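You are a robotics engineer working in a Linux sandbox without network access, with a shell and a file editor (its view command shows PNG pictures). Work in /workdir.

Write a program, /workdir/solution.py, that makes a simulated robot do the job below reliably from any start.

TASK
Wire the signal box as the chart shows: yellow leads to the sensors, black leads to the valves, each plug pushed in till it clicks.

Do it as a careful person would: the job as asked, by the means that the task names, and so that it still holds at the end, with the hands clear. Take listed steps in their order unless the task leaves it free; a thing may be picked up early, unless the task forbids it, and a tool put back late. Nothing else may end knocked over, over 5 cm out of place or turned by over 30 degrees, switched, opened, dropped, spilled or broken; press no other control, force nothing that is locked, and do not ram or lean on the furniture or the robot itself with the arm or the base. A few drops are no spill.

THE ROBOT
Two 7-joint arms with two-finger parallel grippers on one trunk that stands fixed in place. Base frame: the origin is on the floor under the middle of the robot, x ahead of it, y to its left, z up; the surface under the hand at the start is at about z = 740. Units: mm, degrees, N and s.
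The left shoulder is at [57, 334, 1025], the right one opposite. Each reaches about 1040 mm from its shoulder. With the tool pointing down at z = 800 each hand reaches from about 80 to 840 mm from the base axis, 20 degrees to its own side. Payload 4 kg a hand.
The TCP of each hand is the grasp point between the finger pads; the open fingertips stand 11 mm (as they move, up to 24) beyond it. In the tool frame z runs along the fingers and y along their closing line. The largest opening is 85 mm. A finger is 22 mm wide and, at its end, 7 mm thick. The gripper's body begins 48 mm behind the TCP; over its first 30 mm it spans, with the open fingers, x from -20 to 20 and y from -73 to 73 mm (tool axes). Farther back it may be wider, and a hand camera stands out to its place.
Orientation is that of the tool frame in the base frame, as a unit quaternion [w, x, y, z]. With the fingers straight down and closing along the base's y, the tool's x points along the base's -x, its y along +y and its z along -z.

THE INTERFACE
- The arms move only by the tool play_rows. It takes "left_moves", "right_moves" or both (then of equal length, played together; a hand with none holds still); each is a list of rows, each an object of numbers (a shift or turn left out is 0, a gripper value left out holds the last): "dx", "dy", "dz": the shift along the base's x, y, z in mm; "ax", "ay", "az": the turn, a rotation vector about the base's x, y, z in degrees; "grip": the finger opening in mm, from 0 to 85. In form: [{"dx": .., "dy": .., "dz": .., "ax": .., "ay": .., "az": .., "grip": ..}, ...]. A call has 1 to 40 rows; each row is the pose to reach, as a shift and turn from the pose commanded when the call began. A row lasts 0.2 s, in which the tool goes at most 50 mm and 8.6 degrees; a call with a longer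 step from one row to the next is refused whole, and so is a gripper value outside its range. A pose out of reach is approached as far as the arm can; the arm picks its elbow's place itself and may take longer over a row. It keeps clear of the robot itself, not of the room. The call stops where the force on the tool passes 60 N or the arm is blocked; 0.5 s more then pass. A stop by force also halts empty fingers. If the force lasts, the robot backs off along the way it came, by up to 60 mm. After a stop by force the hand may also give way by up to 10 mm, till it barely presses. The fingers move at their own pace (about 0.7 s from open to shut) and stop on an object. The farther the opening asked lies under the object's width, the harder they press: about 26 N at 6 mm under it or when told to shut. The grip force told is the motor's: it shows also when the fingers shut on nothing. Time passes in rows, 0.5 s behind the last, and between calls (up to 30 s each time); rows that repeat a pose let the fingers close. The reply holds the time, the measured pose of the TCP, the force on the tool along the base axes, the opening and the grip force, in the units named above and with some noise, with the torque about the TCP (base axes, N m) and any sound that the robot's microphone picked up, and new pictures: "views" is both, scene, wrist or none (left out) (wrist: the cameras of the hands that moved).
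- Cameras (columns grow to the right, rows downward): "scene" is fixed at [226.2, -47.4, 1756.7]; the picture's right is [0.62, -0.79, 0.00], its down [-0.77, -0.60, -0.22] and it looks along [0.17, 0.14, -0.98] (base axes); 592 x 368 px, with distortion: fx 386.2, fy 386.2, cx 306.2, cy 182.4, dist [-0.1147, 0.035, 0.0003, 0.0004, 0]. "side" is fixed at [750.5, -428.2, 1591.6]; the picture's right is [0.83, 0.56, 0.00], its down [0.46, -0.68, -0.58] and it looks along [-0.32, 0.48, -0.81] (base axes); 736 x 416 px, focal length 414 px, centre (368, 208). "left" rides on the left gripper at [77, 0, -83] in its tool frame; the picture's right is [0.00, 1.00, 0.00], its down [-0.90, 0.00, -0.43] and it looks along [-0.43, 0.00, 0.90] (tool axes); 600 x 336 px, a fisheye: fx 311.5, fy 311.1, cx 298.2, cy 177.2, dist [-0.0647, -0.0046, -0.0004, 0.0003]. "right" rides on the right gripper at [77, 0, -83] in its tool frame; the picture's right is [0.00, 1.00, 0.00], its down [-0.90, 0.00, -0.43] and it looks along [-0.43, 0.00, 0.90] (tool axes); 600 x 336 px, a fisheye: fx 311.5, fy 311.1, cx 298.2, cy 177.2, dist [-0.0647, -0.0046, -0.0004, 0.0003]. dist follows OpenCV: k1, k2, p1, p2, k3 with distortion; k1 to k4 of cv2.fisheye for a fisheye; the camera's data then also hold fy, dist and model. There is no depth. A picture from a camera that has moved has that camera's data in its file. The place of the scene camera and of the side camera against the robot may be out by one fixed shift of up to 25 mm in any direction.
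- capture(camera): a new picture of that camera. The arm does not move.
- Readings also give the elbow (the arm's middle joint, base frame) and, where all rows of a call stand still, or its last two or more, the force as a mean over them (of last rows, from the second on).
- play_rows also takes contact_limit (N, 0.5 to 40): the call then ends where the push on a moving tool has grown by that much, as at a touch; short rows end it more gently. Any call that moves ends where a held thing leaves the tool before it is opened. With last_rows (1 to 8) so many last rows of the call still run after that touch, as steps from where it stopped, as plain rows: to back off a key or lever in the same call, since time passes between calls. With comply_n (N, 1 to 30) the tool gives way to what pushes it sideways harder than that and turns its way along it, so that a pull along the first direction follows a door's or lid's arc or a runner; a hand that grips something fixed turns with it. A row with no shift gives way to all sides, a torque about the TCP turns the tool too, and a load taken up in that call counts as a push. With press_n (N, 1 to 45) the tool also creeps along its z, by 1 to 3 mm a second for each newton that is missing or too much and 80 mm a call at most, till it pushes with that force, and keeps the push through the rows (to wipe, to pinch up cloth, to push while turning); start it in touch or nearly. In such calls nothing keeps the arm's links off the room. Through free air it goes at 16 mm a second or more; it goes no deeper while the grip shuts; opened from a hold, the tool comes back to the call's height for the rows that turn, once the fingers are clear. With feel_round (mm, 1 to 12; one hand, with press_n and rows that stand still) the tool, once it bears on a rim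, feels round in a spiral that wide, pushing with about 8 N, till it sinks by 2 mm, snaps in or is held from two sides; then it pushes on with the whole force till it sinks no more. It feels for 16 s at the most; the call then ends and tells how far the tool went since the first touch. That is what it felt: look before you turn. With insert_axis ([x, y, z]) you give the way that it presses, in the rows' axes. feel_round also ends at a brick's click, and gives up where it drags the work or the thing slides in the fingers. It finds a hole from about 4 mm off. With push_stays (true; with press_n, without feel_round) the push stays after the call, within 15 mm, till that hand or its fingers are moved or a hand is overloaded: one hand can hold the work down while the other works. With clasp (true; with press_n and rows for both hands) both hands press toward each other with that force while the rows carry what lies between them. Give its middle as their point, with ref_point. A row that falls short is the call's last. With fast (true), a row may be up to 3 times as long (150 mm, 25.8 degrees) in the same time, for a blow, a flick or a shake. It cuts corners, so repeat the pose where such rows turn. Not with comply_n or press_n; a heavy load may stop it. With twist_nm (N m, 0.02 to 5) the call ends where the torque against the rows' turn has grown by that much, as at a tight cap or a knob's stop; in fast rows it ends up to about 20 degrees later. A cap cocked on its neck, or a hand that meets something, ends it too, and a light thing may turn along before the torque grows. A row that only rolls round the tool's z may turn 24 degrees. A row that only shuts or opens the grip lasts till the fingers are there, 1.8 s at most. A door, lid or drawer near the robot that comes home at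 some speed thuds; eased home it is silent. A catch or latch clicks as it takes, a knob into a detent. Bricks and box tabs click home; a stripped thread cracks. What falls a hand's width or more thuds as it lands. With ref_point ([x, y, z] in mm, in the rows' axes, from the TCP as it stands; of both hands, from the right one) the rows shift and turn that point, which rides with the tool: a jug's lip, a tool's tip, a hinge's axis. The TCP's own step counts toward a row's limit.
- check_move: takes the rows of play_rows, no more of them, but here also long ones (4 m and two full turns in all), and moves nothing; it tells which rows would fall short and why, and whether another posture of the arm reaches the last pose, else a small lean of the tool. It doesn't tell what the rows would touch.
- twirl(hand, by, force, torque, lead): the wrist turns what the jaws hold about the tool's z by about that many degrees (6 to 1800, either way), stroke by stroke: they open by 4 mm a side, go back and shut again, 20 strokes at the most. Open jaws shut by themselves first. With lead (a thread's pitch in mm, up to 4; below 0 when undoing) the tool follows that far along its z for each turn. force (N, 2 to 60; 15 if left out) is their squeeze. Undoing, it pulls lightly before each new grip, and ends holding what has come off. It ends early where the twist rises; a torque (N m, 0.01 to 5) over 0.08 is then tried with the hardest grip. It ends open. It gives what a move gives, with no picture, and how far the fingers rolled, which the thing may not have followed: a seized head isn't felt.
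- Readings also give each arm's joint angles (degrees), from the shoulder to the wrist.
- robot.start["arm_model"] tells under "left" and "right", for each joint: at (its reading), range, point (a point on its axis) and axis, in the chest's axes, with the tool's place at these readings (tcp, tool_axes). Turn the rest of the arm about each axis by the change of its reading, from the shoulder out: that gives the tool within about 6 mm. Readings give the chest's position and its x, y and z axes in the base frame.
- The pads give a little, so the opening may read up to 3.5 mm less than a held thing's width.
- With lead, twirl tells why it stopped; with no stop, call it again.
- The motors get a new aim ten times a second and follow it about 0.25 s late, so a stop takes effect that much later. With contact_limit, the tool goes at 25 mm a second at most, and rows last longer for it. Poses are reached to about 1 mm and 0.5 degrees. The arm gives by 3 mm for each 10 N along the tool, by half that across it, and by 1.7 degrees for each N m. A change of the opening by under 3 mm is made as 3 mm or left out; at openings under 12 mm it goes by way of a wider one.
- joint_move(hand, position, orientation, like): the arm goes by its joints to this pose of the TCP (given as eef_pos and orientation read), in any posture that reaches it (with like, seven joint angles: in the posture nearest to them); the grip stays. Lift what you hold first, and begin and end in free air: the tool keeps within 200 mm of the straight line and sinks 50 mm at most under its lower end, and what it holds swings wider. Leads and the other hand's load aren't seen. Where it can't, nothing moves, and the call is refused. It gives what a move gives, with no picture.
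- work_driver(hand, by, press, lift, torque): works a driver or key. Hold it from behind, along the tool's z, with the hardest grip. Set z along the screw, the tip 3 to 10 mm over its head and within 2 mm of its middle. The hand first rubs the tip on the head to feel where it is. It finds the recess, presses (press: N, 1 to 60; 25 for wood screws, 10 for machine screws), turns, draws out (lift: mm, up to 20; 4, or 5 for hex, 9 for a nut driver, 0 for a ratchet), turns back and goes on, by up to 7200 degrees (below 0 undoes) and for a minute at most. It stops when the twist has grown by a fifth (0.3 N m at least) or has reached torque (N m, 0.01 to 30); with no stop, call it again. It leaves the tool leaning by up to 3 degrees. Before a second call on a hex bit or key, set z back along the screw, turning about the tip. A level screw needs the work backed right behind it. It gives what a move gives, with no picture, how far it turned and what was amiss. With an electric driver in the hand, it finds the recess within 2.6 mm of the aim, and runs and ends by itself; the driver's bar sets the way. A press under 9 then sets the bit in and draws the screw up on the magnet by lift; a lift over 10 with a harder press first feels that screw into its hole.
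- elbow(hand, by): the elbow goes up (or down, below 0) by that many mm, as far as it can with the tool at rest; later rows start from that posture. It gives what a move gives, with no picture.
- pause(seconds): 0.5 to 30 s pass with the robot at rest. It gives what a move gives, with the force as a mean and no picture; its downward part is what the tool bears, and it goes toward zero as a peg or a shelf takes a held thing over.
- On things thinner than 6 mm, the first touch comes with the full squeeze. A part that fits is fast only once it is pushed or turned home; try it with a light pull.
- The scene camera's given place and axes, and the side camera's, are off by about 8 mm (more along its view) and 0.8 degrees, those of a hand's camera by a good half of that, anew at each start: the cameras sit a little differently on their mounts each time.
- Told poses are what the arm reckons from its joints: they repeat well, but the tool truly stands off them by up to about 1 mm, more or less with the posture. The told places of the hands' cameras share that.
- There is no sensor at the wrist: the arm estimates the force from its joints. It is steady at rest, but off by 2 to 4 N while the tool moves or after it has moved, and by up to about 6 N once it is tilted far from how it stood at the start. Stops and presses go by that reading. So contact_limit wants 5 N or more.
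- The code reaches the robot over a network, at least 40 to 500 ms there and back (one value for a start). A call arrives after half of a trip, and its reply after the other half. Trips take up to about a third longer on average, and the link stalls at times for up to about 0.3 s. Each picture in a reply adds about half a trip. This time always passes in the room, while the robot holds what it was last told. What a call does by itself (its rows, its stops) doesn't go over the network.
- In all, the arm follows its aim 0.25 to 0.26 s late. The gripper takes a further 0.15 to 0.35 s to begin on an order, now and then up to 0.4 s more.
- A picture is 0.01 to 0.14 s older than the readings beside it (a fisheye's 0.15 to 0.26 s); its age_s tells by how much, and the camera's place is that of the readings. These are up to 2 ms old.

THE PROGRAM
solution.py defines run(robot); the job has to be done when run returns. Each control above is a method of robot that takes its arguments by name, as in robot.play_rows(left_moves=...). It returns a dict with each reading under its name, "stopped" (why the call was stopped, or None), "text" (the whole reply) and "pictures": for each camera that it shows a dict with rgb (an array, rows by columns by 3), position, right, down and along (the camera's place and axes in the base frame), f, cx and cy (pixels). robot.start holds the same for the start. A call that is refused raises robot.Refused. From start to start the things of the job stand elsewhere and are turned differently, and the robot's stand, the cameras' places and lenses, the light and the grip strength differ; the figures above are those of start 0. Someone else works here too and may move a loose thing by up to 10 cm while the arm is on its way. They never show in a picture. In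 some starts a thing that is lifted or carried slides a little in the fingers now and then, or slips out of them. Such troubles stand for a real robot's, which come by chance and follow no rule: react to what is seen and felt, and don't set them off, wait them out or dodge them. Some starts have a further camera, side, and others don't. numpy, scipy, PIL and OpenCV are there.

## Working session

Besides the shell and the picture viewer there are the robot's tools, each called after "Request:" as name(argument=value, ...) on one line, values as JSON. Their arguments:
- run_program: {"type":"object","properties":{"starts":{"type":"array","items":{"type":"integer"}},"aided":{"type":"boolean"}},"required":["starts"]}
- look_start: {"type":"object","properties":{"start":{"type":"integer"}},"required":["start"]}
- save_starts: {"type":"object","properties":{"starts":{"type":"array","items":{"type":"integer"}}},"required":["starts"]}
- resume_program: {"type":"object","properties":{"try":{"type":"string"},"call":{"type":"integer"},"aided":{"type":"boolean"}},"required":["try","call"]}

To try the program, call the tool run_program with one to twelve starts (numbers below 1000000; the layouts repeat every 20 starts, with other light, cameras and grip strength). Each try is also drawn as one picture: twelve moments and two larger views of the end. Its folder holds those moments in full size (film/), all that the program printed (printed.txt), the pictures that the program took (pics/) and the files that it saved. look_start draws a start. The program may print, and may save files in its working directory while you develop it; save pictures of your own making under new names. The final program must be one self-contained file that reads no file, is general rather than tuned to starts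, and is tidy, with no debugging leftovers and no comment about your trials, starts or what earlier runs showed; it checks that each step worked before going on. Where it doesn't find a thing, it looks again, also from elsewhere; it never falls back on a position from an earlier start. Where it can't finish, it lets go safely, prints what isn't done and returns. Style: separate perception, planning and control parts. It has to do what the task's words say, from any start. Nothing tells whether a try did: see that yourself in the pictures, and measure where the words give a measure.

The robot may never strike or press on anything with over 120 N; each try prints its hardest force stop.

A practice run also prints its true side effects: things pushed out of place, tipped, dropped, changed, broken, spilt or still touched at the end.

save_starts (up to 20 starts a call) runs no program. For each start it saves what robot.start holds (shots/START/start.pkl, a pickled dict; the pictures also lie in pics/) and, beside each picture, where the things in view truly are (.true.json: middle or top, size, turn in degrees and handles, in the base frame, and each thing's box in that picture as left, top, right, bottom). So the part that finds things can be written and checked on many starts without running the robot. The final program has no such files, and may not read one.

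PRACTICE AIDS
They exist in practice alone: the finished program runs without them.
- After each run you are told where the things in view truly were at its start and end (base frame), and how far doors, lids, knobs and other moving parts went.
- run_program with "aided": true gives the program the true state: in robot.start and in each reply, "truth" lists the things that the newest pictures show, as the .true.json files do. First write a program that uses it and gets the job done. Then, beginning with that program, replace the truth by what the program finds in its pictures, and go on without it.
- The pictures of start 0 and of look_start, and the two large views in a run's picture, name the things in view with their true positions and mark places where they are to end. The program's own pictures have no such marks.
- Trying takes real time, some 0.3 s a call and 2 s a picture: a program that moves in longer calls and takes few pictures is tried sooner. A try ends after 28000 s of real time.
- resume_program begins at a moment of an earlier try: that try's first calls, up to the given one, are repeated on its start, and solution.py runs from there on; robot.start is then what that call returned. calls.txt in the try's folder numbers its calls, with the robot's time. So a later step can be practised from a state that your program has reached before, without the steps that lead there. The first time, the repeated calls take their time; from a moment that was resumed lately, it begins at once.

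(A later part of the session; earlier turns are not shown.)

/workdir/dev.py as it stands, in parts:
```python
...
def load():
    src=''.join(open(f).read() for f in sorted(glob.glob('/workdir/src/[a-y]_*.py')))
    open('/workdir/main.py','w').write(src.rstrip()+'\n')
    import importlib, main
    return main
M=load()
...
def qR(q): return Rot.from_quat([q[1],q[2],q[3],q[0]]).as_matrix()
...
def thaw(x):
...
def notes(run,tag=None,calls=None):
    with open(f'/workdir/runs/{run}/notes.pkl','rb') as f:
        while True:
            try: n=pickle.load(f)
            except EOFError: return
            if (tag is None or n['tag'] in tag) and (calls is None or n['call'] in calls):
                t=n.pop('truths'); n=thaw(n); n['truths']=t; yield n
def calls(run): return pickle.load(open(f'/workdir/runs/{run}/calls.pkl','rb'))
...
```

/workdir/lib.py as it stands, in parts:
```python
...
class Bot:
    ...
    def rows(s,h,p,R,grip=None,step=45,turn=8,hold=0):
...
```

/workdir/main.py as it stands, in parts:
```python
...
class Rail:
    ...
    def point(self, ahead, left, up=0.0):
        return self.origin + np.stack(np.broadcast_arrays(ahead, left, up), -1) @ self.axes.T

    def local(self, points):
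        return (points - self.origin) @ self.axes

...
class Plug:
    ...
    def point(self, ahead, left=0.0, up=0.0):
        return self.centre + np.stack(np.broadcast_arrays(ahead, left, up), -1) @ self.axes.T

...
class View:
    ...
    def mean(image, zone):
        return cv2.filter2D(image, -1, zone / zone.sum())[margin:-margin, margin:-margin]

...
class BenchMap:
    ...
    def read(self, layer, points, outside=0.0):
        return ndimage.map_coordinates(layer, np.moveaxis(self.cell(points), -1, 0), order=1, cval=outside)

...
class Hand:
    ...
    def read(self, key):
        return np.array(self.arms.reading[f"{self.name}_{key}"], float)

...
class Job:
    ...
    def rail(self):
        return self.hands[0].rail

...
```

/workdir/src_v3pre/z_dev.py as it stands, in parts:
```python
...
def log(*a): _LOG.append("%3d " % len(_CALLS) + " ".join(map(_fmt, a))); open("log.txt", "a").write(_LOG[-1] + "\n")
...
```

View /workdir/tmp/a.png

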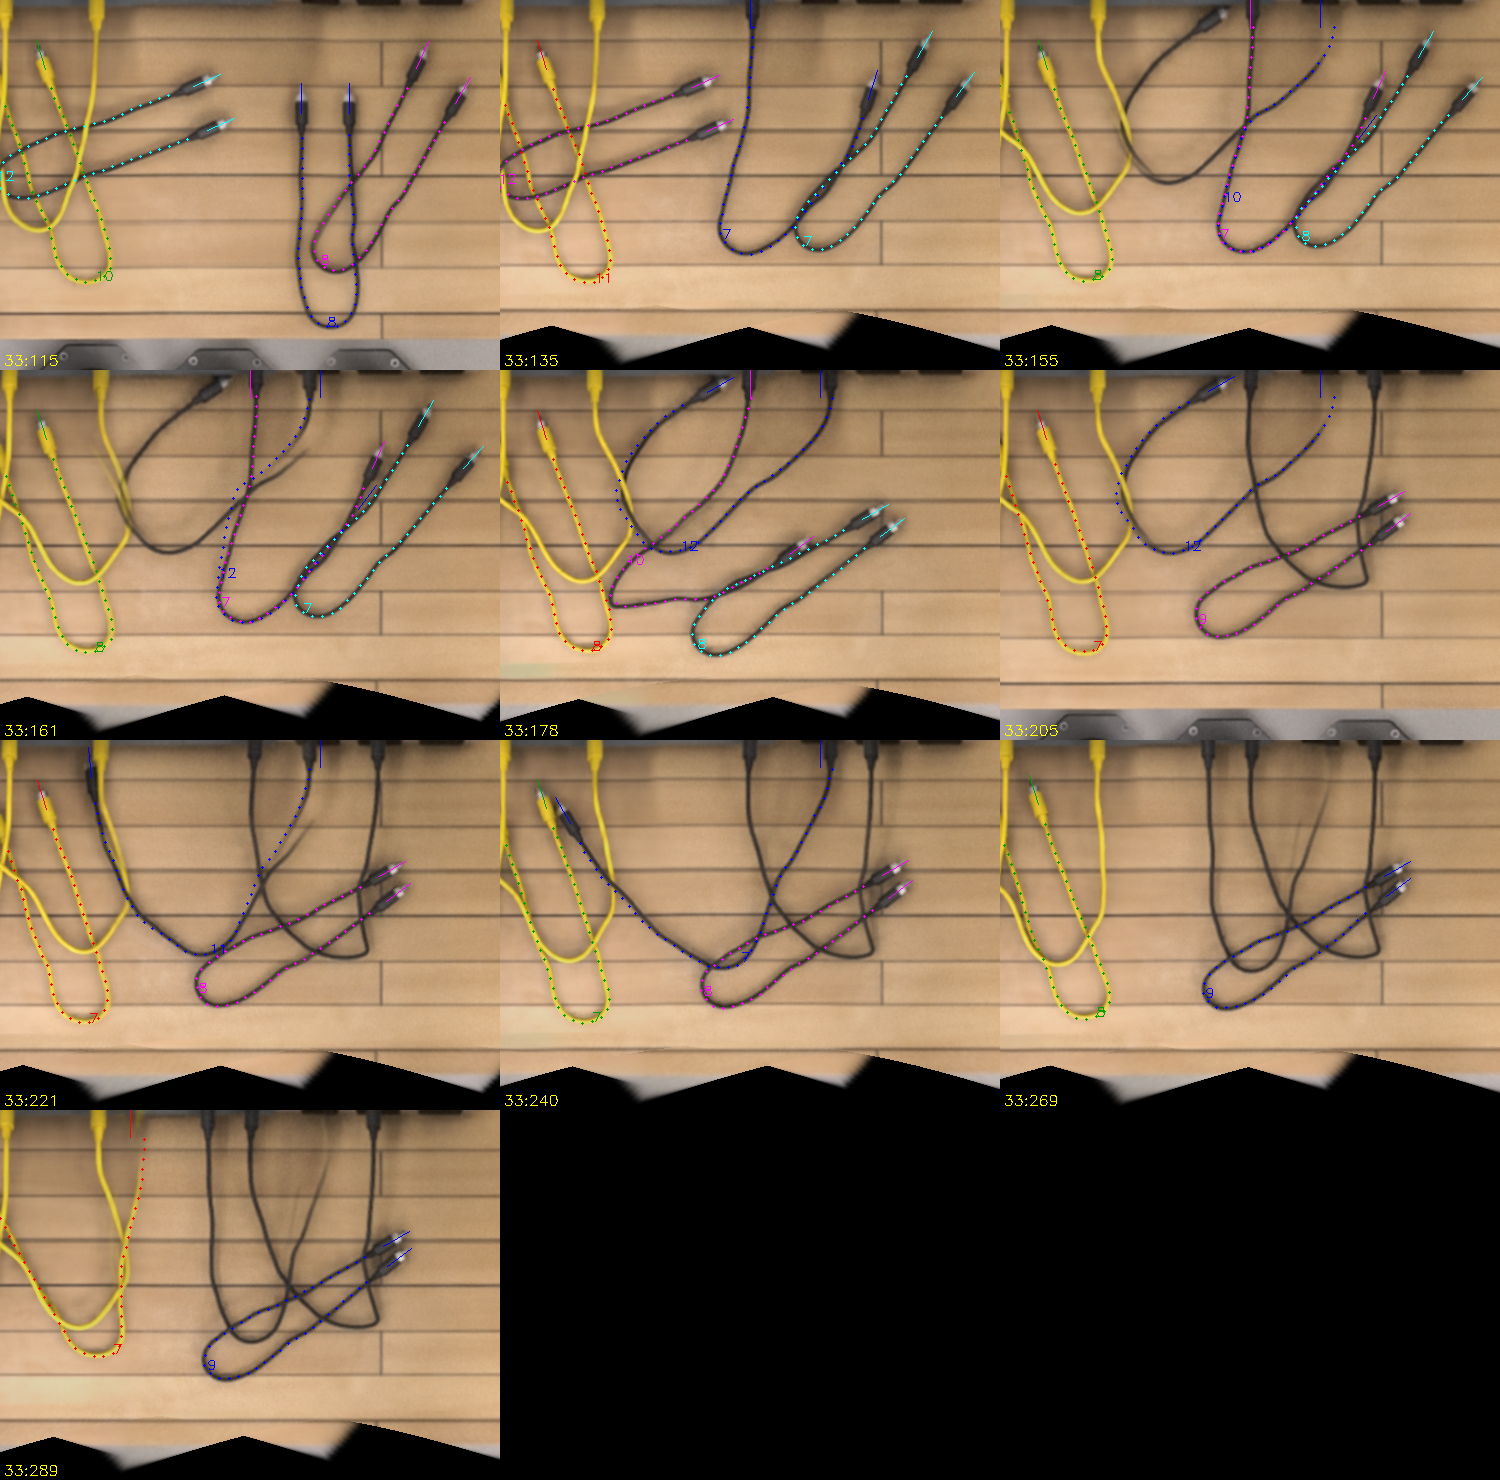

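```bash
cd /workdir && cat > audit.py <<'E'
from dev import *
# audit.py run ... : survey leads against the truth
def groups(truths):
    G=[]
    for T in truths:
        cur=None
        for t in T or []:
            if t['name'].endswith(' lead'): cur=[]; G.append((t['name'].split()[0],cur,t))
            elif t['name'].endswith(' plug') and cur is not None and G[-1][0]==t['name'].split()[0]: cur.append(np.array(t['centre']))
    return G
def fast_notes(run,tag):
    with open(f'/workdir/runs/{run}/notes.pkl','rb') as f:
        while True:
            try: n=pickle.load(f)
            except EOFError: return
            if n['tag']==tag: yield n
if __name__=='__main__':
  good=[]; 
  for r in sys.argv[1:]:
    for n in fast_notes(r,'survey'):
        nv=len(n['views']); rail=thaw(n['views'][0]['rail']); leads=thaw(n['leads']); G=groups(n['truths'][-(nv//2):] if nv<=8 else n['truths'])
        for l in leads:
            hit=[[i for i,(c,P,t) in enumerate(G) if c==l.colour and any(np.linalg.norm((p.point(2.5)-q)[:2])<9 for q in P)] for p in l.plugs]
            both=set(hit[0])&set(hit[1]); full=[i for h in hit for i in h if len(G[i][1])==2]
            sc=[round(float(p.score),2) for p in l.plugs if p.socket is None]
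            if both: good+= [(s,l.doubt,l.colour) for s in sc]
            elif full or not all(hit): print(r[4:],n['call'],nv,l.colour,'WRONG' if full else 'unmatched','doubt %.1f'%l.doubt,sc,[(p.socket,*rail.local(p.centre)[:2].round().astype(int).tolist(),len(h)) for p,h in zip(l.plugs,hit)])
  for c in M.COLOURS:
    a=np.array([g[:2] for g in good if g[2]==c]); print(c,len(a),'score pct',np.percentile(a[:,0],[0,1,3,10,25,50]).round(2),'doubt',np.percentile(a[:,1],[50,75,90,97,99,100]).round(1))
E
python audit.py $(cd runs; ls -d 015_*) > tmp/audit.txt; grep -c unmatched tmp/audit.txt; grep -v unmatched tmp/audit.txt; grep unmatched tmp/audit.txt | awk '{print}' | python -c "
import sys,re
for l in sys.stdin:
    sc=eval(re.search(r'\[[^\]]*\]',l).group(0))
    if min(sc)<1.0 or float(l.split('doubt')[1].split()[0])>13: print(l.strip())
" | head -40
```

```text
227
start33 155 4 black WRONG doubt 9.5 [0.89] [(11, -17, -190, 2), (None, -129, -228, 0)]
start33 161 4 black WRONG doubt 11.6 [0.86] [(11, -17, -190, 2), (None, -129, -228, 0)]
start34 294 4 black WRONG doubt 7.8 [0.93] [(12, -18, -250, 2), (None, -25, -84, 0)]
start35 65 4 black WRONG doubt 11.6 [0.75, 1.4] [(None, -29, -127, 0), (None, -43, -73, 2)]
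start35 89 12 black WRONG doubt 20.6 [1.49, 1.06] [(None, -43, -73, 4), (None, -66, -122, 0)]
start35 113 12 black WRONG doubt 20.9 [1.5, 1.05] [(None, -43, -73, 4), (None, -64, -123, 0)]
start35 137 12 black WRONG doubt 20.2 [1.49, 1.07] [(None, -43, -73, 4), (None, -66, -123, 0)]
start35 185 12 black WRONG doubt 20.6 [1.55, 1.05] [(None, -43, -73, 4), (None, -64, -123, 0)]
start35 208 12 black WRONG doubt 20.8 [1.51, 1.06] [(None, -42, -73, 4), (None, -63, -123, 0)]
yellow 842 score pct [0.95 1.05 1.14 1.23 1.39 1.5 ] doubt [ 7.8  8.2  9.  10.  12.3 17.9]
black 177 score pct [0.85 0.94 1.05 1.13 1.41 1.49] doubt [  8.2  10.   11.2  11.8  13.7 103.7]
start24 134 8 black unmatched doubt 14.3 [1.15, 1.03] [(None, -126, -262, 0), (None, -211, -242, 0)]
start24 155 8 black unmatched doubt 8.0 [1.2, 0.95] [(None, -127, -262, 0), (None, -134, -244, 0)]
start30 47 8 black unmatched doubt 7.8 [1.46, 0.97] [(None, -113, -356, 0), (None, -126, -308, 0)]
start33 269 4 black unmatched doubt 9.0 [1.19, 0.91] [(None, -126, -254, 0), (None, -146, -256, 0)]
start33 308 4 black unmatched doubt 8.8 [1.01, 0.82] [(None, -125, -252, 0), (None, -142, -261, 0)]
```

```bash
cd /workdir && cat > t17.py <<'E'
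from dev import *
for r,c in (('22',158),('24',365),('27',156),('27',399),('27',576),('30',282)):
    C=calls('015_start'+r); print('==',r,c)
    print(''.join(l for l in open(f'runs/015_start{r}/log.txt') if c-16<=int(l[:3])<=c)[:700])
    for k in range(c-6,c):
        x=C[k]; h='left' if 'left_moves' in x['args'] else 'right'; rows=x['args'].get(h+'_moves',[{}]); L=rows[-1]
        want=np.array(C[k-1][h+'_eef_pos'])+[L.get('d'+a,0) for a in 'xyz']
        print(k+1,h,len(rows),np.round(x[h+'_eef_pos']).astype(int),'miss',np.round(np.array(x[h+'_eef_pos'])-want,1),'w',x[h+'_width'],np.round(x[h+'_wrist_force']).astype(int),np.round(x[h+'_joint angles']).astype(int))
E
python t17.py
```

```text
== 22 158
146 push 1.30 over 18.89 short -9.46 force 16.75 
152 push -5 over 18.00 short -9.96 force 14.74 
158 TROUBLE the right hand does not get where it is sent

153 right 18 [631  59 794] miss [ 8.  -0.7  1.1] w 12.8 [0 1 1] [ 15  67 -51  63  59  60 113]
154 right 11 [641  37 776] miss [ 4.1 -0.1  8.5] w 12.8 [ 3  0 12] [ 20  69 -45  56  58  67  98]
155 right 3 [641  37 775] miss [ 3.9 -0.   8.2] w 12.8 [ 5  0 21] [ 20  69 -45  56  58  67  98]
156 right 6 [642  36 780] miss [ 1.1 -0.5  4.4] w 21.6 [0 1 1] [ 20  68 -45  56  58  67  99]
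157 right 3 [633  36 774] miss [ -8.5   0.2 -21.5] w 21.6 [0 1 0] [ 20  69 -45  56  57  68  99]
158 right 10 [633  37 848] miss [-0.5  0.2  0.5] w 33.6 [-1  0 -2] [ 21  63 -47  53  53  75 103]
== 24 365
359 push 3.90 over 18.20 short -4.39 force 21.30 
365 TROUBLE the left hand does not get where it is sent

360 left 18 [683 -16 803] miss [13.9  3.9  7.8] w 12.8 [ 0 -1 -1] [  4  76 -70  56  67  68 123]
361 left 12 [643  22 771] miss [1.6 0.6 3.6] w 12.8 [2 1 6] [  7  73 -63  63  70  72 107]
362 left 3 [644  22 770] miss [ 1.9 -0.1  3.3] w 12.8 [ 2  2 11] [  8  73 -62  62  69  73 107]
363 left 6 [644  21 772] miss [ 0.4 -0.7  2. ] w 22.4 [0 0 0] [  8  73 -62  62  69  73 107]
364 left 3 [640  21 779] miss [-3.8 -0.1 -9.4] w 22.4 [0 0 1] [  8  72 -62  62  68  74 107]
365 left 10 [640  22 857] miss [-0.4  0.4  0.2] w 34.4 [-1  0  0] [  8  67 -65  58  65  81 111]
== 27 156
144 push 5 over 18.00 short -12.24 force 17.23 
150 push -5 over 18.00 short -12.44 force 11.11 
156 TROUBLE the left hand does not get where it is sent

151 left 18 [634  59 795] miss [6.2 0.4 2. ] w 12.9 [ 0  1 -1] [ 49  66  58  64 127 -73   3]
152 left 15 [541 114 773] miss [ 1.8 -1.6  5.4] w 12.9 [ 0 -3 10] [ 52  55  49  93 129 -54  54]
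153 left 3 [541 115 772] miss [ 2.4 -1.6  5.4] w 12.9 [ 1 -4 18] [ 52  55  49  93 129 -54  55]
154 left 6 [542 115 776] miss [ 1.1 -0.3  3.4] w 22.0 [-4  1  0] [ 52  55  49  93 130 -55  54]
155 left 3 [537 118 777] miss [ -5.2   3.8 -14.5] w 22.0 [ 0  0 -1] [ 52  54  49  93 130 -55  54]
156 left 10 [537 118 854] miss [-0.1 -0.3  0.4] w 33.8 [-2  0  0] [ 54  48  54  90 137 -63  50]
== 27 399
387 push 5 over 19.29 short -12.28 force 17.05 
393 push -5 over 18.00 short -11.08 force 13.96 
399 TROUBLE the left hand does not get where it is sent
399 STRAIGHTEN left [47.7 57.2 69.5 87.2 129.6 -63.4 -19.9]

394 left 18 [631 269 796] miss [6.9 0.2 1.7] w 12.9 [ 0  0 -1] [ 36  53  51  94 123 -48  37]
395 left 15 [620 262 773] miss [1.4 1.5 4.3] w 12.9 [1 2 7] [ 46  64  64  91 122 -55 -16]
396 left 3 [620 262 773] miss [1.4 1.1 4.2] w 12.9 [ 1  3 15] [ 46  64  64  90 122 -55 -16]
397 left 6 [621 263 775] miss [0.9 0.4 2.1] w 22.0 [0 1 0] [ 46  64  64  90 122 -55 -16]
398 left 3 [617 260 780] miss [ -4.   -2.9 -11.1] w 22.0 [-1  0 -2] [ 46  64  65  90 123 -56 -17]
399 left 10 [617 260 856] miss [0.1 0.2 0.4] w 33.8 [-2  1 -2] [ 48  57  70  87 130 -63 -20]
== 27 576
564 push 5 over 18.00 short -11.47 force 16.21 
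570 push -5 over 18.00 short -12.17 force 16.26 
576 TROUBLE the left hand does not get where it is sent

571 left 18 [636 220 796] miss [6.4 0.3 0.8] w 12.9 [-1  1 -1] [-14  65 -58  73  55  70 135]
572 left 15 [617  97 776] miss [3.5 0.4 8.3] w 12.9 [ 3  2 12] [  0  67 -54  69  54  68 110]
573 left 3 [615  98 773] miss [2.8 1.4 4.3] w 12.9 [ 4  2 17] [  0  67 -54  70  54  68 111]
574 left 6 [617  97 777] miss [ 2.  -0.8  4.5] w 21.7 [-2 -1  0] [  0  67 -54  69  53  68 111]
575 left 3 [608  97 776] miss [ -9.2  -0.3 -16.7] w 21.7 [-1  1 -1] [  0  67 -54  70  52  69 112]
576 left 10 [608  97 852] miss [ 0.3 -0.2 -0.4] w 33.4 [0 0 0] [  0  61 -56  66  48  76 114]
== 30 282
270 push 5 over 18.00 short -11.08 force 16.62 
276 push -5 over 18.00 short -10.78 force 14.49 
282 TROUBLE the left hand does not get where it is sent

277 left 18 [632 120 797] miss [7.5 0.2 0.8] w 12.9 [ 1  0 -1] [ 52  59  56  85 124 -53  17]
278 left 11 [638 100 779] miss [ 4.  -0.9  9.7] w 12.9 [ 2 -1 13] [ 48  59  50  84 122 -50  34]
279 left 3 [639 100 779] miss [ 4.8 -1.5  9.7] w 12.9 [ 5 -3 25] [ 48  59  50  84 122 -50  35]
280 left 6 [639 100 783] miss [0.5 0.1 4.8] w 21.6 [ 0 -2 -2] [ 48  58  50  84 123 -50  34]
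281 left 3 [629 102 774] miss [-10.    2.1 -25.2] w 21.6 [ 0  1 -2] [ 49  59  50  84 123 -51  34]
282 left 10 [630 102 846] miss [0.4 0.1 0.3] w 33.6 [-1  0 -3] [ 50  54  54  82 129 -58  29]
```

```bash
cd /workdir && cat > t18.py <<'E'
from dev import *
def inhand(x,h):
    p=np.array(x[h+'_eef_pos']); R=qR(x[h+'_orientation']); best=None
    for t in x.get('truth') or []:
        if 'plug' in t['name']:
            q=(np.array(t['centre'])-p)@R; d=np.linalg.norm(q-[-3,0,19])
            if best is None or d<best[0]: best=(d,q,t)
    return best and best[0]<30 and (np.round(best[1]).astype(int).tolist(),best[2].get('tilt'),best[2].get('turn'),best[2]['centre'])
if __name__=='__main__':
  for a in sys.argv[1:]:
    r,cs=a.split(':'); c0,c1=map(int,cs.split('-')); C=calls(r); print('==',r)
    print(''.join(l[:130].rstrip()+'\n' for l in open(f'runs/{r}/log.txt') if c0-8<=int(l[:3])<=c1),end='')
    for k in range(c0,c1):
        x=C[k]; h='left' if 'left_moves' in x['args'] else 'right'
        print(k+1,h[0],np.round(x[h+'_eef_pos']).astype(int),'w',x[h+'_width'],np.round(x[h+'_wrist_force']).astype(int),inhand(x,h),x.get('heard') or '')
E
python t18.py 015_start22:108-132 015_start27:112-130 015_start30:238-256
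```

```text
== 015_start22
114 push -3.90 over 11.27 short 1.94 force 20.93
130 push -2.60 over 19.43 short -5.56 force 20.13
109 r [647  59 797] w 12.8 [-18  -3   0] ([-11, 0, 22], 100, None, [661.0, 61.0, 778.0]) 
110 r [647  59 797] w 12.8 [-22  -4   2] ([-11, 0, 22], 100, None, [661.0, 61.0, 778.0]) 
111 r [648  59 795] w 12.8 [-22  -6   6] ([-10, 0, 20], 104, None, [661.0, 61.0, 777.0]) 
112 r [648  59 795] w 12.8 [-18  -3  -3] ([-10, 0, 20], 104, None, [661.0, 61.0, 777.0]) 
113 r [648  59 795] w 12.8 [-24  -5  -2] ([-10, 0, 20], 104, None, [661.0, 61.0, 777.0]) 
114 r [649  60 793] w 12.8 [-23  -6   4] ([-9, 0, 20], 109, None, [662.0, 61.0, 775.0]) 
115 r [631  58 796] w 12.8 [ 1  2 -1] ([-9, 0, 21], 105, None, [644.0, 60.0, 777.0]) 
116 r [638  58 802] w 12.8 [-2  1 -2] ([-9, 0, 21], 105, None, [651.0, 60.0, 783.0]) 
117 r [645  59 802] w 12.8 [-7  0  0] ([-9, 0, 21], 105, None, [658.0, 61.0, 783.0]) 
118 r [646  60 799] w 12.8 [-16  -2   1] ([-9, 0, 20], 109, None, [659.0, 62.0, 781.0]) 
119 r [647  60 798] w 12.8 [-17  -2   0] ([-8, 0, 20], 112, None, [659.0, 62.0, 780.0]) 
120 r [648  60 797] w 12.8 [-18  -2  -1] ([-9, 0, 20], 115, None, [660.0, 62.0, 779.0]) 
121 r [649  61 795] w 12.8 [-18  -1  -2] ([-8, 0, 18], 117, None, [660.0, 62.0, 779.0]) 
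122 r [650  61 795] w 12.8 [-18  -1  -3] ([-7, -1, 18], 120, None, [660.0, 62.0, 778.0]) 
123 r [650  61 794] w 12.8 [-17  -1  -2] ([-7, 0, 18], 122, None, [661.0, 63.0, 777.0]) 
124 r [651  61 792] w 12.8 [-19  -1  -3] ([-7, 0, 17], 124, None, [661.0, 63.0, 777.0]) 
125 r [652  62 792] w 12.8 [-20  -1  -3] ([-7, 0, 17], 127, None, [662.0, 63.0, 776.0]) 
126 r [652  62 794] w 12.8 [-18   0  -6] ([-7, 0, 17], 127, None, [662.0, 63.0, 778.0]) 
127 r [652  62 794] w 12.8 [-22  -1  -6] ([-7, 0, 17], 127, None, [662.0, 63.0, 778.0]) 
128 r [655  62 791] w 12.8 [-18   1  -2] ([-6, 0, 17], 134, None, [664.0, 64.0, 776.0]) 
129 r [656  62 790] w 12.8 [-20   0  -3] ([-5, 0, 16], 136, None, [664.0, 64.0, 775.0]) 
130 r [657  63 789] w 12.8 [-22   0  -3] ([-5, 0, 16], 138, None, [665.0, 64.0, 775.0]) 
131 r [631  58 797] w 12.8 [0 1 1] ([-6, 0, 15], 140, None, [640.0, 59.0, 783.0]) 
132 r [638  58 797] w 12.8 [-2  1  0] ([-6, -1, 15], 140, None, [647.0, 59.0, 783.0]) 
== 015_start27
112 push -3.90 over 9.89 short -0.34 force 21.97
126 push -3.90 over 12.41 short -1.94 force 20.54
113 l [634  59 796] w 12.9 [ 0  1 -1] ([-9, 0, 17], 97, None, [643.0, 59.0, 779.0]) 
114 l [641  59 802] w 12.9 [ 0  0 -1] ([-9, 0, 17], 97, None, [650.0, 59.0, 785.0]) 
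115 l [648  58 802] w 12.9 [-6  1  0] ([-9, 1, 18], 97, None, [657.0, 59.0, 784.0]) 
116 l [649  58 800] w 12.9 [-18   2   1] ([-9, 1, 18], 99, None, [658.0, 59.0, 783.0]) 
117 l [649  59 800] w 12.9 [-18   2   1] ([-9, 0, 17], 100, None, [658.0, 59.0, 783.0]) 
118 l [650  58 797] w 12.9 [-17   2   2] ([-8, 1, 16], 104, None, [658.0, 59.0, 781.0]) 
119 l [650  58 796] w 12.9 [-19   3   2] ([-8, 1, 16], 106, None, [658.0, 59.0, 780.0]) 
120 l [650  58 796] w 12.9 [-16   1  -4] ([-8, 1, 16], 106, None, [658.0, 59.0, 780.0]) 
121 l [650  58 796] w 12.9 [-21   2  -2] ([-8, 1, 15], 106, None, [658.0, 59.0, 781.0]) 
122 l [652  58 793] w 12.9 [-20   3   0] ([-7, 1, 15], 112, None, [659.0, 59.0, 778.0]) 
123 l [652  58 797] w 12.9 [-18   1  -5] ([-7, 0, 15], 112, None, [659.0, 58.0, 782.0]) 
124 l [652  57 797] w 12.9 [-24   3  -3] ([-7, 0, 15], 112, None, [659.0, 58.0, 782.0]) 
125 l [655  57 792] w 12.9 [-18   1   1] ([-5, 1, 14], 121, None, [661.0, 58.0, 778.0]) 
126 l [656  58 791] w 12.9 [-21   1   0] ([-5, 0, 13], 122, None, [661.0, 58.0, 778.0]) 
127 l [634  58 796] w 12.9 [-1  0  1] ([-5, 0, 13], 123, None, [640.0, 59.0, 783.0]) 
128 l [641  59 797] w 12.9 [-2 -1  0] ([-5, 0, 13], 123, None, [646.0, 59.0, 784.0]) 
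129 l [651  59 797] w 12.9 [-2  1 -1] ([-5, 0, 13], 123, None, [657.0, 59.0, 784.0]) 
130 l [655  58 797] w 12.9 [-8  1  0] ([-5, 0, 13], 123, None, [661.0, 59.0, 784.0]) 
== 015_start30
240 push -3.90 over 9.75 short 1.12 force 22.35
239 l [649 120 799] w 12.9 [-22   2  -2] ([-9, 0, 22], 98, None, [662.0, 120.0, 779.0]) 
240 l [650 120 797] w 12.9 [-24   3   6] ([-8, 0, 21], 102, None, [662.0, 120.0, 778.0]) 
241 l [632 119 798] w 12.9 [ 0 -1 -1] ([-9, 0, 22], 99, None, [645.0, 119.0, 778.0]) 
242 l [638 120 804] w 12.9 [-2 -1 -3] ([-8, 0, 22], 99, None, [651.0, 120.0, 784.0]) 
243 l [645 119 804] w 12.9 [-9  0  1] ([-8, 0, 22], 98, None, [657.0, 119.0, 784.0]) 
244 l [645 119 802] w 12.9 [-18   1   2] ([-9, 0, 21], 101, None, [658.0, 119.0, 783.0]) 
245 l [646 119 801] w 12.9 [-20   2   1] ([-8, 0, 21], 103, None, [658.0, 119.0, 782.0]) 
246 l [647 119 800] w 12.9 [-19   2   0] ([-7, 0, 21], 106, None, [658.0, 119.0, 781.0]) 
247 l [648 119 798] w 12.9 [-15   2   0] ([-8, 0, 21], 110, None, [659.0, 119.0, 779.0]) 
248 l [649 119 795] w 12.9 [-16   2  -2] ([-7, 0, 20], 117, None, [660.0, 119.0, 776.0]) 
249 l [650 119 793] w 12.9 [-19   2  -4] ([-6, 0, 20], 120, None, [660.0, 119.0, 775.0]) 
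250 l [652 119 792] w 12.9 [-19   2  -5] ([-6, 0, 20], 122, None, [661.0, 119.0, 774.0]) 
251 l [652 118 796] w 12.9 [-19   1  -6] ([-5, 1, 20], 123, None, [661.0, 119.0, 778.0]) 
252 l [653 119 796] w 12.9 [-19   1  -7] ([-5, 0, 19], 125, None, [661.0, 119.0, 778.0]) 
253 l [655 118 793] w 12.9 [-18   1  -3] ([-5, 0, 19], 132, None, [663.0, 118.0, 776.0]) 
254 l [656 118 793] w 12.9 [-20   1  -4] ([-5, 0, 19], 134, None, [664.0, 118.0, 775.0]) 
255 l [657 118 791] w 12.9 [-20   0  -4] ([-4, 0, 19], 138, None, [665.0, 118.0, 774.0]) 
256 l [658 118 797] w 12.9 [-19   0  -7] ([-4, 1, 18], 138, None, [665.0, 119.0, 780.0]) 
```

```bash
cd /workdir && python t18.py 015_start22:91-106 015_start27:90-104 015_start30:219-233 015_start24:307-322 | cut -c1-110
```

```text
== 015_start22
 85 push 0 over 6.23 short -1.21 force 10.89 snap
 89 SEATED 2
 91 survey 4 [] [7.4, 8.1, 9.5, 7.5, 9.9, 7.1]
 91 plan 10.00
 92 STEP yellow [-16.0 89.0] -17.97 to 4 right 5.73
 95 grasp 1.23 21.00 -8.00 12.00 from [-0.0 0.0] score 0.83 8.43 -0.00
 98 down [-0.1 -0.1 -0.5] [-0.7 0.0 2.1] 21.20
 99 width 12.80 [41.6]
92 l [ 420  480 1080] w 85.2 [ 0  0 -1] False 
93 r [672  76 855] w 85.2 [ 0  1 -1] False 
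94 r [672  13 854] w 85.2 [0 1 0] False 
95 r [647 -23 849] w 85.2 [2 0 0] False 
96 r [651  32 853] w 21.2 [ 0  1 -1] False 
97 r [651  32 821] w 21.2 [1 1 1] False 
98 r [651  32 766] w 21.2 [-1  0  2] ([-11, 1, 23], 90, None, [666.0, 28.0, 746.0]) 
99 r [651  32 766] w 12.8 [-1  0  2] ([-11, 0, 22], 91, None, [666.0, 27.0, 747.0]) 
100 r [642  35 785] w 12.8 [-1  1 -1] ([-11, 0, 22], 91, None, [657.0, 30.0, 765.0]) 
101 r [629  59 800] w 12.8 [0 1 0] ([-11, -1, 23], 91, None, [645.0, 60.0, 780.0]) 
102 r [638  58 799] w 12.8 [-2  1  1] ([-11, 0, 23], 91, None, [654.0, 60.0, 779.0]) 
103 r [643  59 800] w 12.8 [-12  -1   3] ([-11, 0, 23], 90, None, [658.0, 61.0, 780.0]) 
104 r [646  59 798] w 12.8 [-15  -2   5] ([-11, 0, 22], 97, None, [661.0, 61.0, 779.0]) 
105 r [646  59 798] w 12.8 [-18  -3   5] ([-11, 0, 22], 97, None, [661.0, 61.0, 779.0]) 
106 r [646  59 798] w 12.8 [-18  -3   4] ([-11, 0, 22], 97, None, [661.0, 61.0, 779.0]) 
== 015_start27
 82 push 0 over 4.22 short -0.34 force 10.83 snap
 86 SEATED 2
 90 survey 8 [] [8.1, 7.2, 7.2, 7.4, 10.8, 7.6]
 90 plan 13.04
 91 STEP yellow [-136.0 97.0] -35.96 to 4 left 0.38
 94 grasp 3.48 17.00 -8.00 2.00 from [-0.0 0.0] score 0.82 8.18 -0.00
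 97 down [-0.5 0.6 -0.6] [-1.1 2.0 0.9] 16.70
 98 width 12.90 [25.7]
91 r [ 420 -479 1081] w 85.1 [ 2  1 -1] False 
92 l [577  81 850] w 85.1 [ 0  0 -1] False 
93 l [564  22 849] w 85.1 [-1  1 -2] False 
94 l [512  -8 850] w 85.1 [-1  2 -1] False 
95 l [536  41 853] w 16.7 [ 0  0 -2] False 
96 l [536  42 820] w 16.7 [0 2 1] False 
97 l [536  42 766] w 16.7 [-1  2  1] ([-13, 1, 20], 90, None, [547.0, 34.0, 746.0]) 
98 l [536  42 766] w 12.9 [-1  2  0] ([-13, 0, 19], 91, None, [546.0, 33.0, 747.0]) 
99 l [528  48 785] w 12.9 [-1  2  0] ([-12, 0, 20], 91, None, [538.0, 40.0, 765.0]) 
100 l [631  60 799] w 12.9 [-1  2 -1] ([-13, 0, 20], 91, None, [645.0, 60.0, 780.0]) 
101 l [641  59 799] w 12.9 [-1  1 -2] ([-13, 0, 20], 90, None, [654.0, 59.0, 780.0]) 
102 l [647  59 800] w 12.9 [-9  1  0] ([-13, 1, 19], 92, None, [660.0, 60.0, 781.0]) 
103 l [649  59 799] w 12.9 [-16   3   1] ([-13, 1, 19], 94, None, [662.0, 60.0, 780.0]) 
104 l [649  59 799] w 12.9 [-19   3   1] ([-12, 1, 19], 95, None, [662.0, 60.0, 780.0]) 
== 015_start30
212 push 0 over 5.16 short -0.44 force 10.52 snap
216 SEATED 6
218 survey 4 [] [9.0, 7.3, 7.9]
218 plan 20.40
219 STEP yellow [-16.0 167.0] -18.03 to 3 left 6.15
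222 grasp 1.20 21.00 -8.00 12.00 from [-0.0 0.0] score 0.82 6.67 -0.00
225 down [0.4 -0.3 -0.2] [0.8 -0.5 1.4] 21.30
226 width 12.90 [36.6]
220 l [682 160 851] w 85.1 [-1 -1 -1] False 
221 l [679 103 849] w 85.1 [-1  1 -3] False 
222 l [648  55 851] w 85.1 [ 0 -1 -2] False 
223 l [652 111 852] w 21.3 [ 0 -2 -1] False 
224 l [653 111 820] w 21.3 [-1 -1  0] False 
225 l [653 111 766] w 21.3 [1 0 1] ([-9, 0, 22], 90, None, [666.0, 107.0, 746.0]) 
226 l [652 111 766] w 12.9 [ 0 -1  0] ([-10, 0, 22], 90, None, [666.0, 107.0, 747.0]) 
227 l [643 114 784] w 12.9 [ 0 -1 -3] ([-10, 0, 23], 90, None, [657.0, 110.0, 764.0]) 
228 l [630 121 801] w 12.9 [ 0 -2  0] ([-10, 0, 22], 90, None, [644.0, 121.0, 782.0]) 
229 l [638 120 801] w 12.9 [-1 -1 -1] ([-11, 0, 22], 90, None, [653.0, 120.0, 782.0]) 
230 l [645 120 802] w 12.9 [-8  0  1] ([-10, 0, 22], 90, None, [660.0, 120.0, 782.0]) 
231 l [648 120 800] w 12.9 [-16   1   2] ([-10, 0, 22], 95, None, [662.0, 120.0, 780.0]) 
232 l [648 120 800] w 12.9 [-20   2   3] ([-10, 0, 22], 96, None, [662.0, 120.0, 780.0]) 
233 l [648 120 800] w 12.9 [-19   2   1] ([-10, 0, 22], 96, None, [662.0, 120.0, 780.0]) 
== 015_start24
299 stopped stopped in row 21 (left hand): the force on the tool changed by as much as was asked; the commande
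299 combed [-7.9 -3.7 -2.0] [-3.9 -1.9 1.0]
300 width 12.80 [38.2]
314 push -3.90 over 8.91 short 2.60 force 22.75
318 push 2.50 over 1.43 short 7.70 force 17.81
308 l [698 -16 798] w 12.8 [-19   7   3] ([-11, -1, 20], 95, None, [712.0, -21.0, 780.0]) 
309 l [698 -16 798] w 12.8 [-18   6   0] ([-11, -1, 20], 95, None, [712.0, -21.0, 780.0]) 
310 l [699 -16 798] w 12.8 [-21   7   1] ([-11, -1, 20], 95, None, [712.0, -21.0, 780.0]) 
311 l [699 -17 797] w 12.8 [-20   7   4] ([-11, -1, 20], 97, None, [713.0, -21.0, 779.0]) 
312 l [699 -17 797] w 12.8 [-16   4  -3] ([-11, -1, 20], 97, None, [713.0, -21.0, 779.0]) 
313 l [700 -17 797] w 12.8 [-24   8  -1] ([-11, -1, 19], 97, None, [713.0, -21.0, 780.0]) 
314 l [700 -17 795] w 12.8 [-23   7   5] ([-10, -1, 19], 101, None, [713.0, -21.0, 778.0]) 
315 l [683 -16 795] w 12.8 [ 1 -1 -1] ([-10, 0, 19], 97, None, [696.0, -20.0, 778.0]) 
316 l [690 -16 801] w 12.8 [ 0  0 -1] ([-10, 0, 19], 97, None, [702.0, -20.0, 784.0]) 
317 l [695 -17 801] w 12.8 [-10   2   1] ([-10, -1, 19], 96, None, [707.0, -21.0, 784.0]) 
318 l [695 -18 800] w 12.8 [-17   5   1] ([-10, -1, 19], 98, None, [708.0, -22.0, 783.0]) 
319 l [683 -16 802] w 12.8 [-1  0  0] ([-10, 0, 19], 99, None, [696.0, -20.0, 785.0]) 
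320 l [690 -16 796] w 12.8 [-1 -1  0] ([-10, -1, 18], 99, None, [702.0, -20.0, 780.0]) 
321 l [697 -17 795] w 12.8 [-5  1  0] ([-10, -1, 19], 99, None, [710.0, -21.0, 778.0]) 
322 l [699 -17 795] w 12.8 [-18   6   4] ([-9, -1, 19], 99, None, [710.0, -21.0, 778.0]) 
```

```bash
cd /workdir && for s in 22 24 25 26 27 28 30 31 32 33 34 35; do echo -n "$s: "; grep -E " push " runs/015_start$s/log.txt | awk '{printf "%s/%.0f%s ", $3,$9,($10==""?"X":"")}'; echo; done
```

```text
22: 0/11 0/10 0/11 -3.90/21X -2.60/20X 1.30/19X 1.30/17X -5/15X 0/12 0/10 0/11 0/10 0/12 0/10 0/11 0/12 1.30/13 0/11 0/11 
24: 0/10 0/10 0/9 0/9 0/11 0/8 0/21X 2.50/22X -2.50/19X 5/19X -5/9 0/11 0/11 0/8 0/10 -3.90/23X 2.50/18X -3.90/23X -3.90/20X 3.90/21X 0/10 0/12 0/13 0/10 
25: -1.30/11 0/11 0/12 0/10 0/10 1.30/16 0/10 0/11 0/9 0/18X 1.30/10 -1.30/12 0/10 0/12 0/11 
26: 0/9 0/13 0/8 1.30/13 2.60/12 0/10 0/13 0/9 0/10 0/12 0/13 0/10 0/12 0/9 
27: 0/10 0/9 0/11 -3.90/22X -3.90/21X -2.60/18X 5/17X -5/11X 0/10 0/10 1.30/13 0/11 0/10 0/12 0/11 0/10 -3.90/21X -3.90/21X -2.60/18X 5/17X -5/14X 0/10 0/12 0/17X -3.90/20X -2.50/14X 5/16X -5/16X 0/10 
28: 1.30/11 0/11 2.60/10 0/12 0/7 0/12 0/9 0/9 1.30/13 0/11 0/12 0/10 0/13 0/9 
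30: 0/12 0/11 0/11 0/11 0/10 0/10 0/11 0/10 0/11 -3.90/22X 3.90/20X -2.50/16X 5/17X -5/14X 0/10 0/10 0/11 0/12 0/11 
31: 0/12 1.30/12 1.30/10 0/12 0/11 0/11 0/11 0/13 0/12 0/11 0/11 0/12 0/11 0/9 
32: 0/11 1.30/10 0/11 0/13 0/10 0/18X 1.30/12 0/10 0/13 3.90/12 0/11 0/11 0/13 0/10 0/11 
33: 0/10 0/10 0/10 0/11 0/12 0/11 -2.60/15 3.90/18 0/11 0/10 0/11 0/10 0/11 0/9 
34: 0/9 0/11 0/10 0/12 0/10 0/12 0/11 0/11 1.30/11 0/12 0/12 0/10 0/12 0/10 
35: 0/11 0/9 0/11 0/12 0/10 0/11 0/10 0/10 0/12 0/9 0/11 0/9 0/10 0/11 
```

```bash
cd /workdir && cat > t19.py <<'E'
from dev import *
from t18 import inhand
import re
rows=[]
for r in sys.argv[1:]:
    C=calls(r); L=open(f'runs/{r}/log.txt').read().splitlines(); g=None
    for i,l in enumerate(L):
        w=l.split()
        if len(w)>1 and w[1]=='grasp': g=(float(w[4]),float(w[5])); comb=False
        if len(w)>1 and w[1]=='combed': comb=True
        if len(w)>1 and w[1]=='width' and g and 12<float(w[2])<13.5:
            c=int(w[0]); P=[m for m in L[i+1:i+3] if ' push ' in m]
            if not P: continue
            e=int(P[0].split()[0]); h='left' if 'left_moves' in C[c]['args'] else 'right'
            k0=next(k for k in range(c+1,e) if len(C[k]['args'][h+'_moves'])<=7 and abs(C[k]['args'][h+'_moves'][-1]['dx']-9)<1.5)
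            p=lambda k:np.array(C[k][h+'_eef_pos']); F=lambda k:np.array(C[k][h+'_mean force'])-C[k0][h+'_mean force']
            seq=[(p(k)-p(k0),F(k),inhand(C[k],h),C[k].get('heard')) for k in range(k0+1,min(k0+4,e))]
            rows.append((r[-2:],c,h[0],g,comb,'snap' in P[0],e-k0-1,seq,inhand(C[k0],h),np.array(C[k0][h+'_joint angles'])[5]<0,p(k0)))
import collections
for key in (-8,-4.5,-1,2):
    R=[x for x in rows if x[3][0]==key]; print('along',key,len(R),'first entry ok',sum(x[5] for x in R),'moves',collections.Counter(x[6] for x in R if x[5]))
for h in 'lr':
  for flip in (False,True):
    A=np.array([[*s[0],*s[1]] for x in rows if x[2]==h and x[9]==flip for s in x[7][:2] if not s[3]])
    if len(A):
        for j in (1,2):
            co,res,*_=np.linalg.lstsq(A[:,3:],A[:,j],rcond=None); print(h,flip,len(A),'xyz'[j],co.round(3),'rms',np.std(A[:,3:]@co-A[:,j]).round(2),'mean F',A[:,3:].mean(0).round(1),'mean d',A[:,j].mean().round(2))
for x in rows:
    if x[3][0]==-8 or not x[5] or x[6]>4: print(*x[:7],x[8] and (x[8][1],x[8][3][2]),' | '.join('%s F%s %s'%(s[0].round(1)[1:],s[1].round().astype(int),s[2] and s[2][1]) for s in x[7][:2]))
E
python t19.py $(cd runs; ls -d 015_*)
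```

```text
along -8 10 first entry ok 6 moves Counter({3: 5, 5: 1})
along -4.5 11 first entry ok 9 moves Counter({3: 6, 5: 1, 4: 1, 9: 1})
along -1 150 first entry ok 147 moves Counter({3: 119, 2: 13, 4: 6, 5: 4, 1: 1, 6: 1, 7: 1, 8: 1, 10: 1})
along 2 4 first entry ok 4 moves Counter({3: 3, 2: 1})
l False 101 y [0.06  0.075 0.101] rms 0.42 mean F [-10.2   1.9   2.7] mean d -0.21
l False 101 z [0.058 0.133 0.169] rms 0.51 mean F [-10.2   1.9   2.7] mean d 0.13
l True 86 y [0.014 0.011 0.034] rms 0.34 mean F [-10.6   1.2   3.3] mean d -0.01
l True 86 z [0.007 0.022 0.115] rms 0.48 mean F [-10.6   1.2   3.3] mean d 0.35
r False 145 y [0.004 0.034 0.006] rms 0.47 mean F [-10.3  -2.2   3.1] mean d -0.09
r False 145 z [ 0.004 -0.026  0.078] rms 0.49 mean F [-10.3  -2.2   3.1] mean d 0.27
22 99 r (-8.0, 12.0) False False 12 (91, 779.0) [0.9 1. ] F[-10  -2   3] 90 | [ 0.5 -0.3] F[-13  -3   4] 97
22 371 r (-1.0, 18.0) False True 5 (90, 782.0) [0.2 0.7] F[-7 -2  2] 90 | [ 0.2 -0.1] F[-13  -3   3] 92
24 186 r (-1.0, 2.0) True False 1 False [-0.2  0.8] F[-21  -3   5] False
24 300 l (-1.0, 8.0) True False 10 (92, 781.0) [-0.6 -0.9] F[-7  2  0] 94 | [-0.6 -0.9] F[-6  1 -2] 94
24 377 l (-8.0, -1.6) False True 3 (88, 782.0) [0.  0.3] F[-7  3  2] 88 | [-0.3 -0.6] F[-13   5   3] 89
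25 33 r (-1.0, -0.0) False True 5 (90, 782.0) [-0.1  0.1] F[-7 -1  3] 90 | [0.  0.4] F[-13  -4   5] 89
25 139 l (-4.5, 18.0) False True 5 (91, 782.0) [-0.1  0.5] F[-6  1  3] 89 | [ 0.  -0.3] F[-13   1   4] 91
25 248 l (-4.5, -6.9) False False 1 (89, 779.0) [-0.9  0.8] F[-18   1   5] 88
25 271 r (-1.0, 0.0) False True 5 False [0.1 0.6] F[-6  0  2] False | [-0.1  1.1] F[-14  -4   4] False
26 148 l (-1.0, 4.0) False True 6 (90, 781.0) [0.1 0.7] F[-8  3  3] 90 | [0.2 1. ] F[-17   2   6] 89
27 98 l (-8.0, 2.0) False False 11 (90, 780.0) [0.  0.7] F[-8  0  3] 92 | [ 0.  -0.1] F[-16   2   4] 94
27 213 r (-8.0, 10.0) False True 5 (90, 782.0) [-0.8  0.6] F[-9 -2  2] 90 | [-0.2 -0.1] F[-13  -3   4] 91
27 337 l (-8.0, 12.0) False False 12 (90, 782.0) [0.  0.1] F[-8  2  3] 90 | [ 0.1 -0.7] F[-11   2   3] 92
27 530 l (-1.0, 0.0) True False 2 (96, 783.0) [-0.5  0.5] F[-11   2   3] 96 | [-0.3 -2.5] F[-17   2   2] 101
27 607 l (-8.0, -11.13) False True 3 (87, 781.0) [-0.3  0.1] F[-10   2   5] 88 | [ 0.  -0.8] F[-12   2   5] 92
28 78 r (-1.0, 8.0) False True 7 (90, 782.0) [0.4 0.3] F[-10  -4   3] 90 | [0.6 0.2] F[-15  -4   3] 90
30 100 r (-8.0, 8.0) False True 3 False [0.1 0.6] F[-6 -1  2] False | [0.1 0.5] F[-15  -2   5] False
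30 226 l (-8.0, 12.0) False False 11 (90, 782.0) [0.1 0.1] F[-6  1  2] 90 | [-0.2 -1.4] F[-15   2   3] 95
30 310 l (-8.0, -1.24) False True 3 (88, 781.0) [-0.2  0.6] F[-6  0  1] 89 | [0.  0.4] F[-15   1   4] 89
31 57 r (-1.0, 0.0) True True 5 False [-0.2  0.8] F[-7 -2  1] False | [-0.3  1. ] F[-15  -3   5] False
32 144 r (-4.5, 1.29) False False 2 False [-0.6  0.3] F[-11   0   3] False | [-0.4  0. ] F[-18   0   5] False
32 211 l (-4.5, 18.0) False True 9 (90, 782.0) [-0.5  0.2] F[-7  1  2] 90 | [-0.6 -1. ] F[-12   2   2] 93
33 101 l (-8.0, 6.0) False True 3 (90, 782.0) [0.  0.4] F[-7  2  2] 90 | [-0.3  0.4] F[-13   3   4] 90
33 186 r (-1.0, 0.0) False True 8 False [-0.4 -0.2] F[-9 -3  1] False | [-0.4 -0.3] F[-14  -2   3] False
33 250 l (-1.0, 6.94) True True 10 (96, 780.0) [-0.4 -0.4] F[-4  0  2] 95 | [-0.5 -0.2] F[-14   4   4] 94
```

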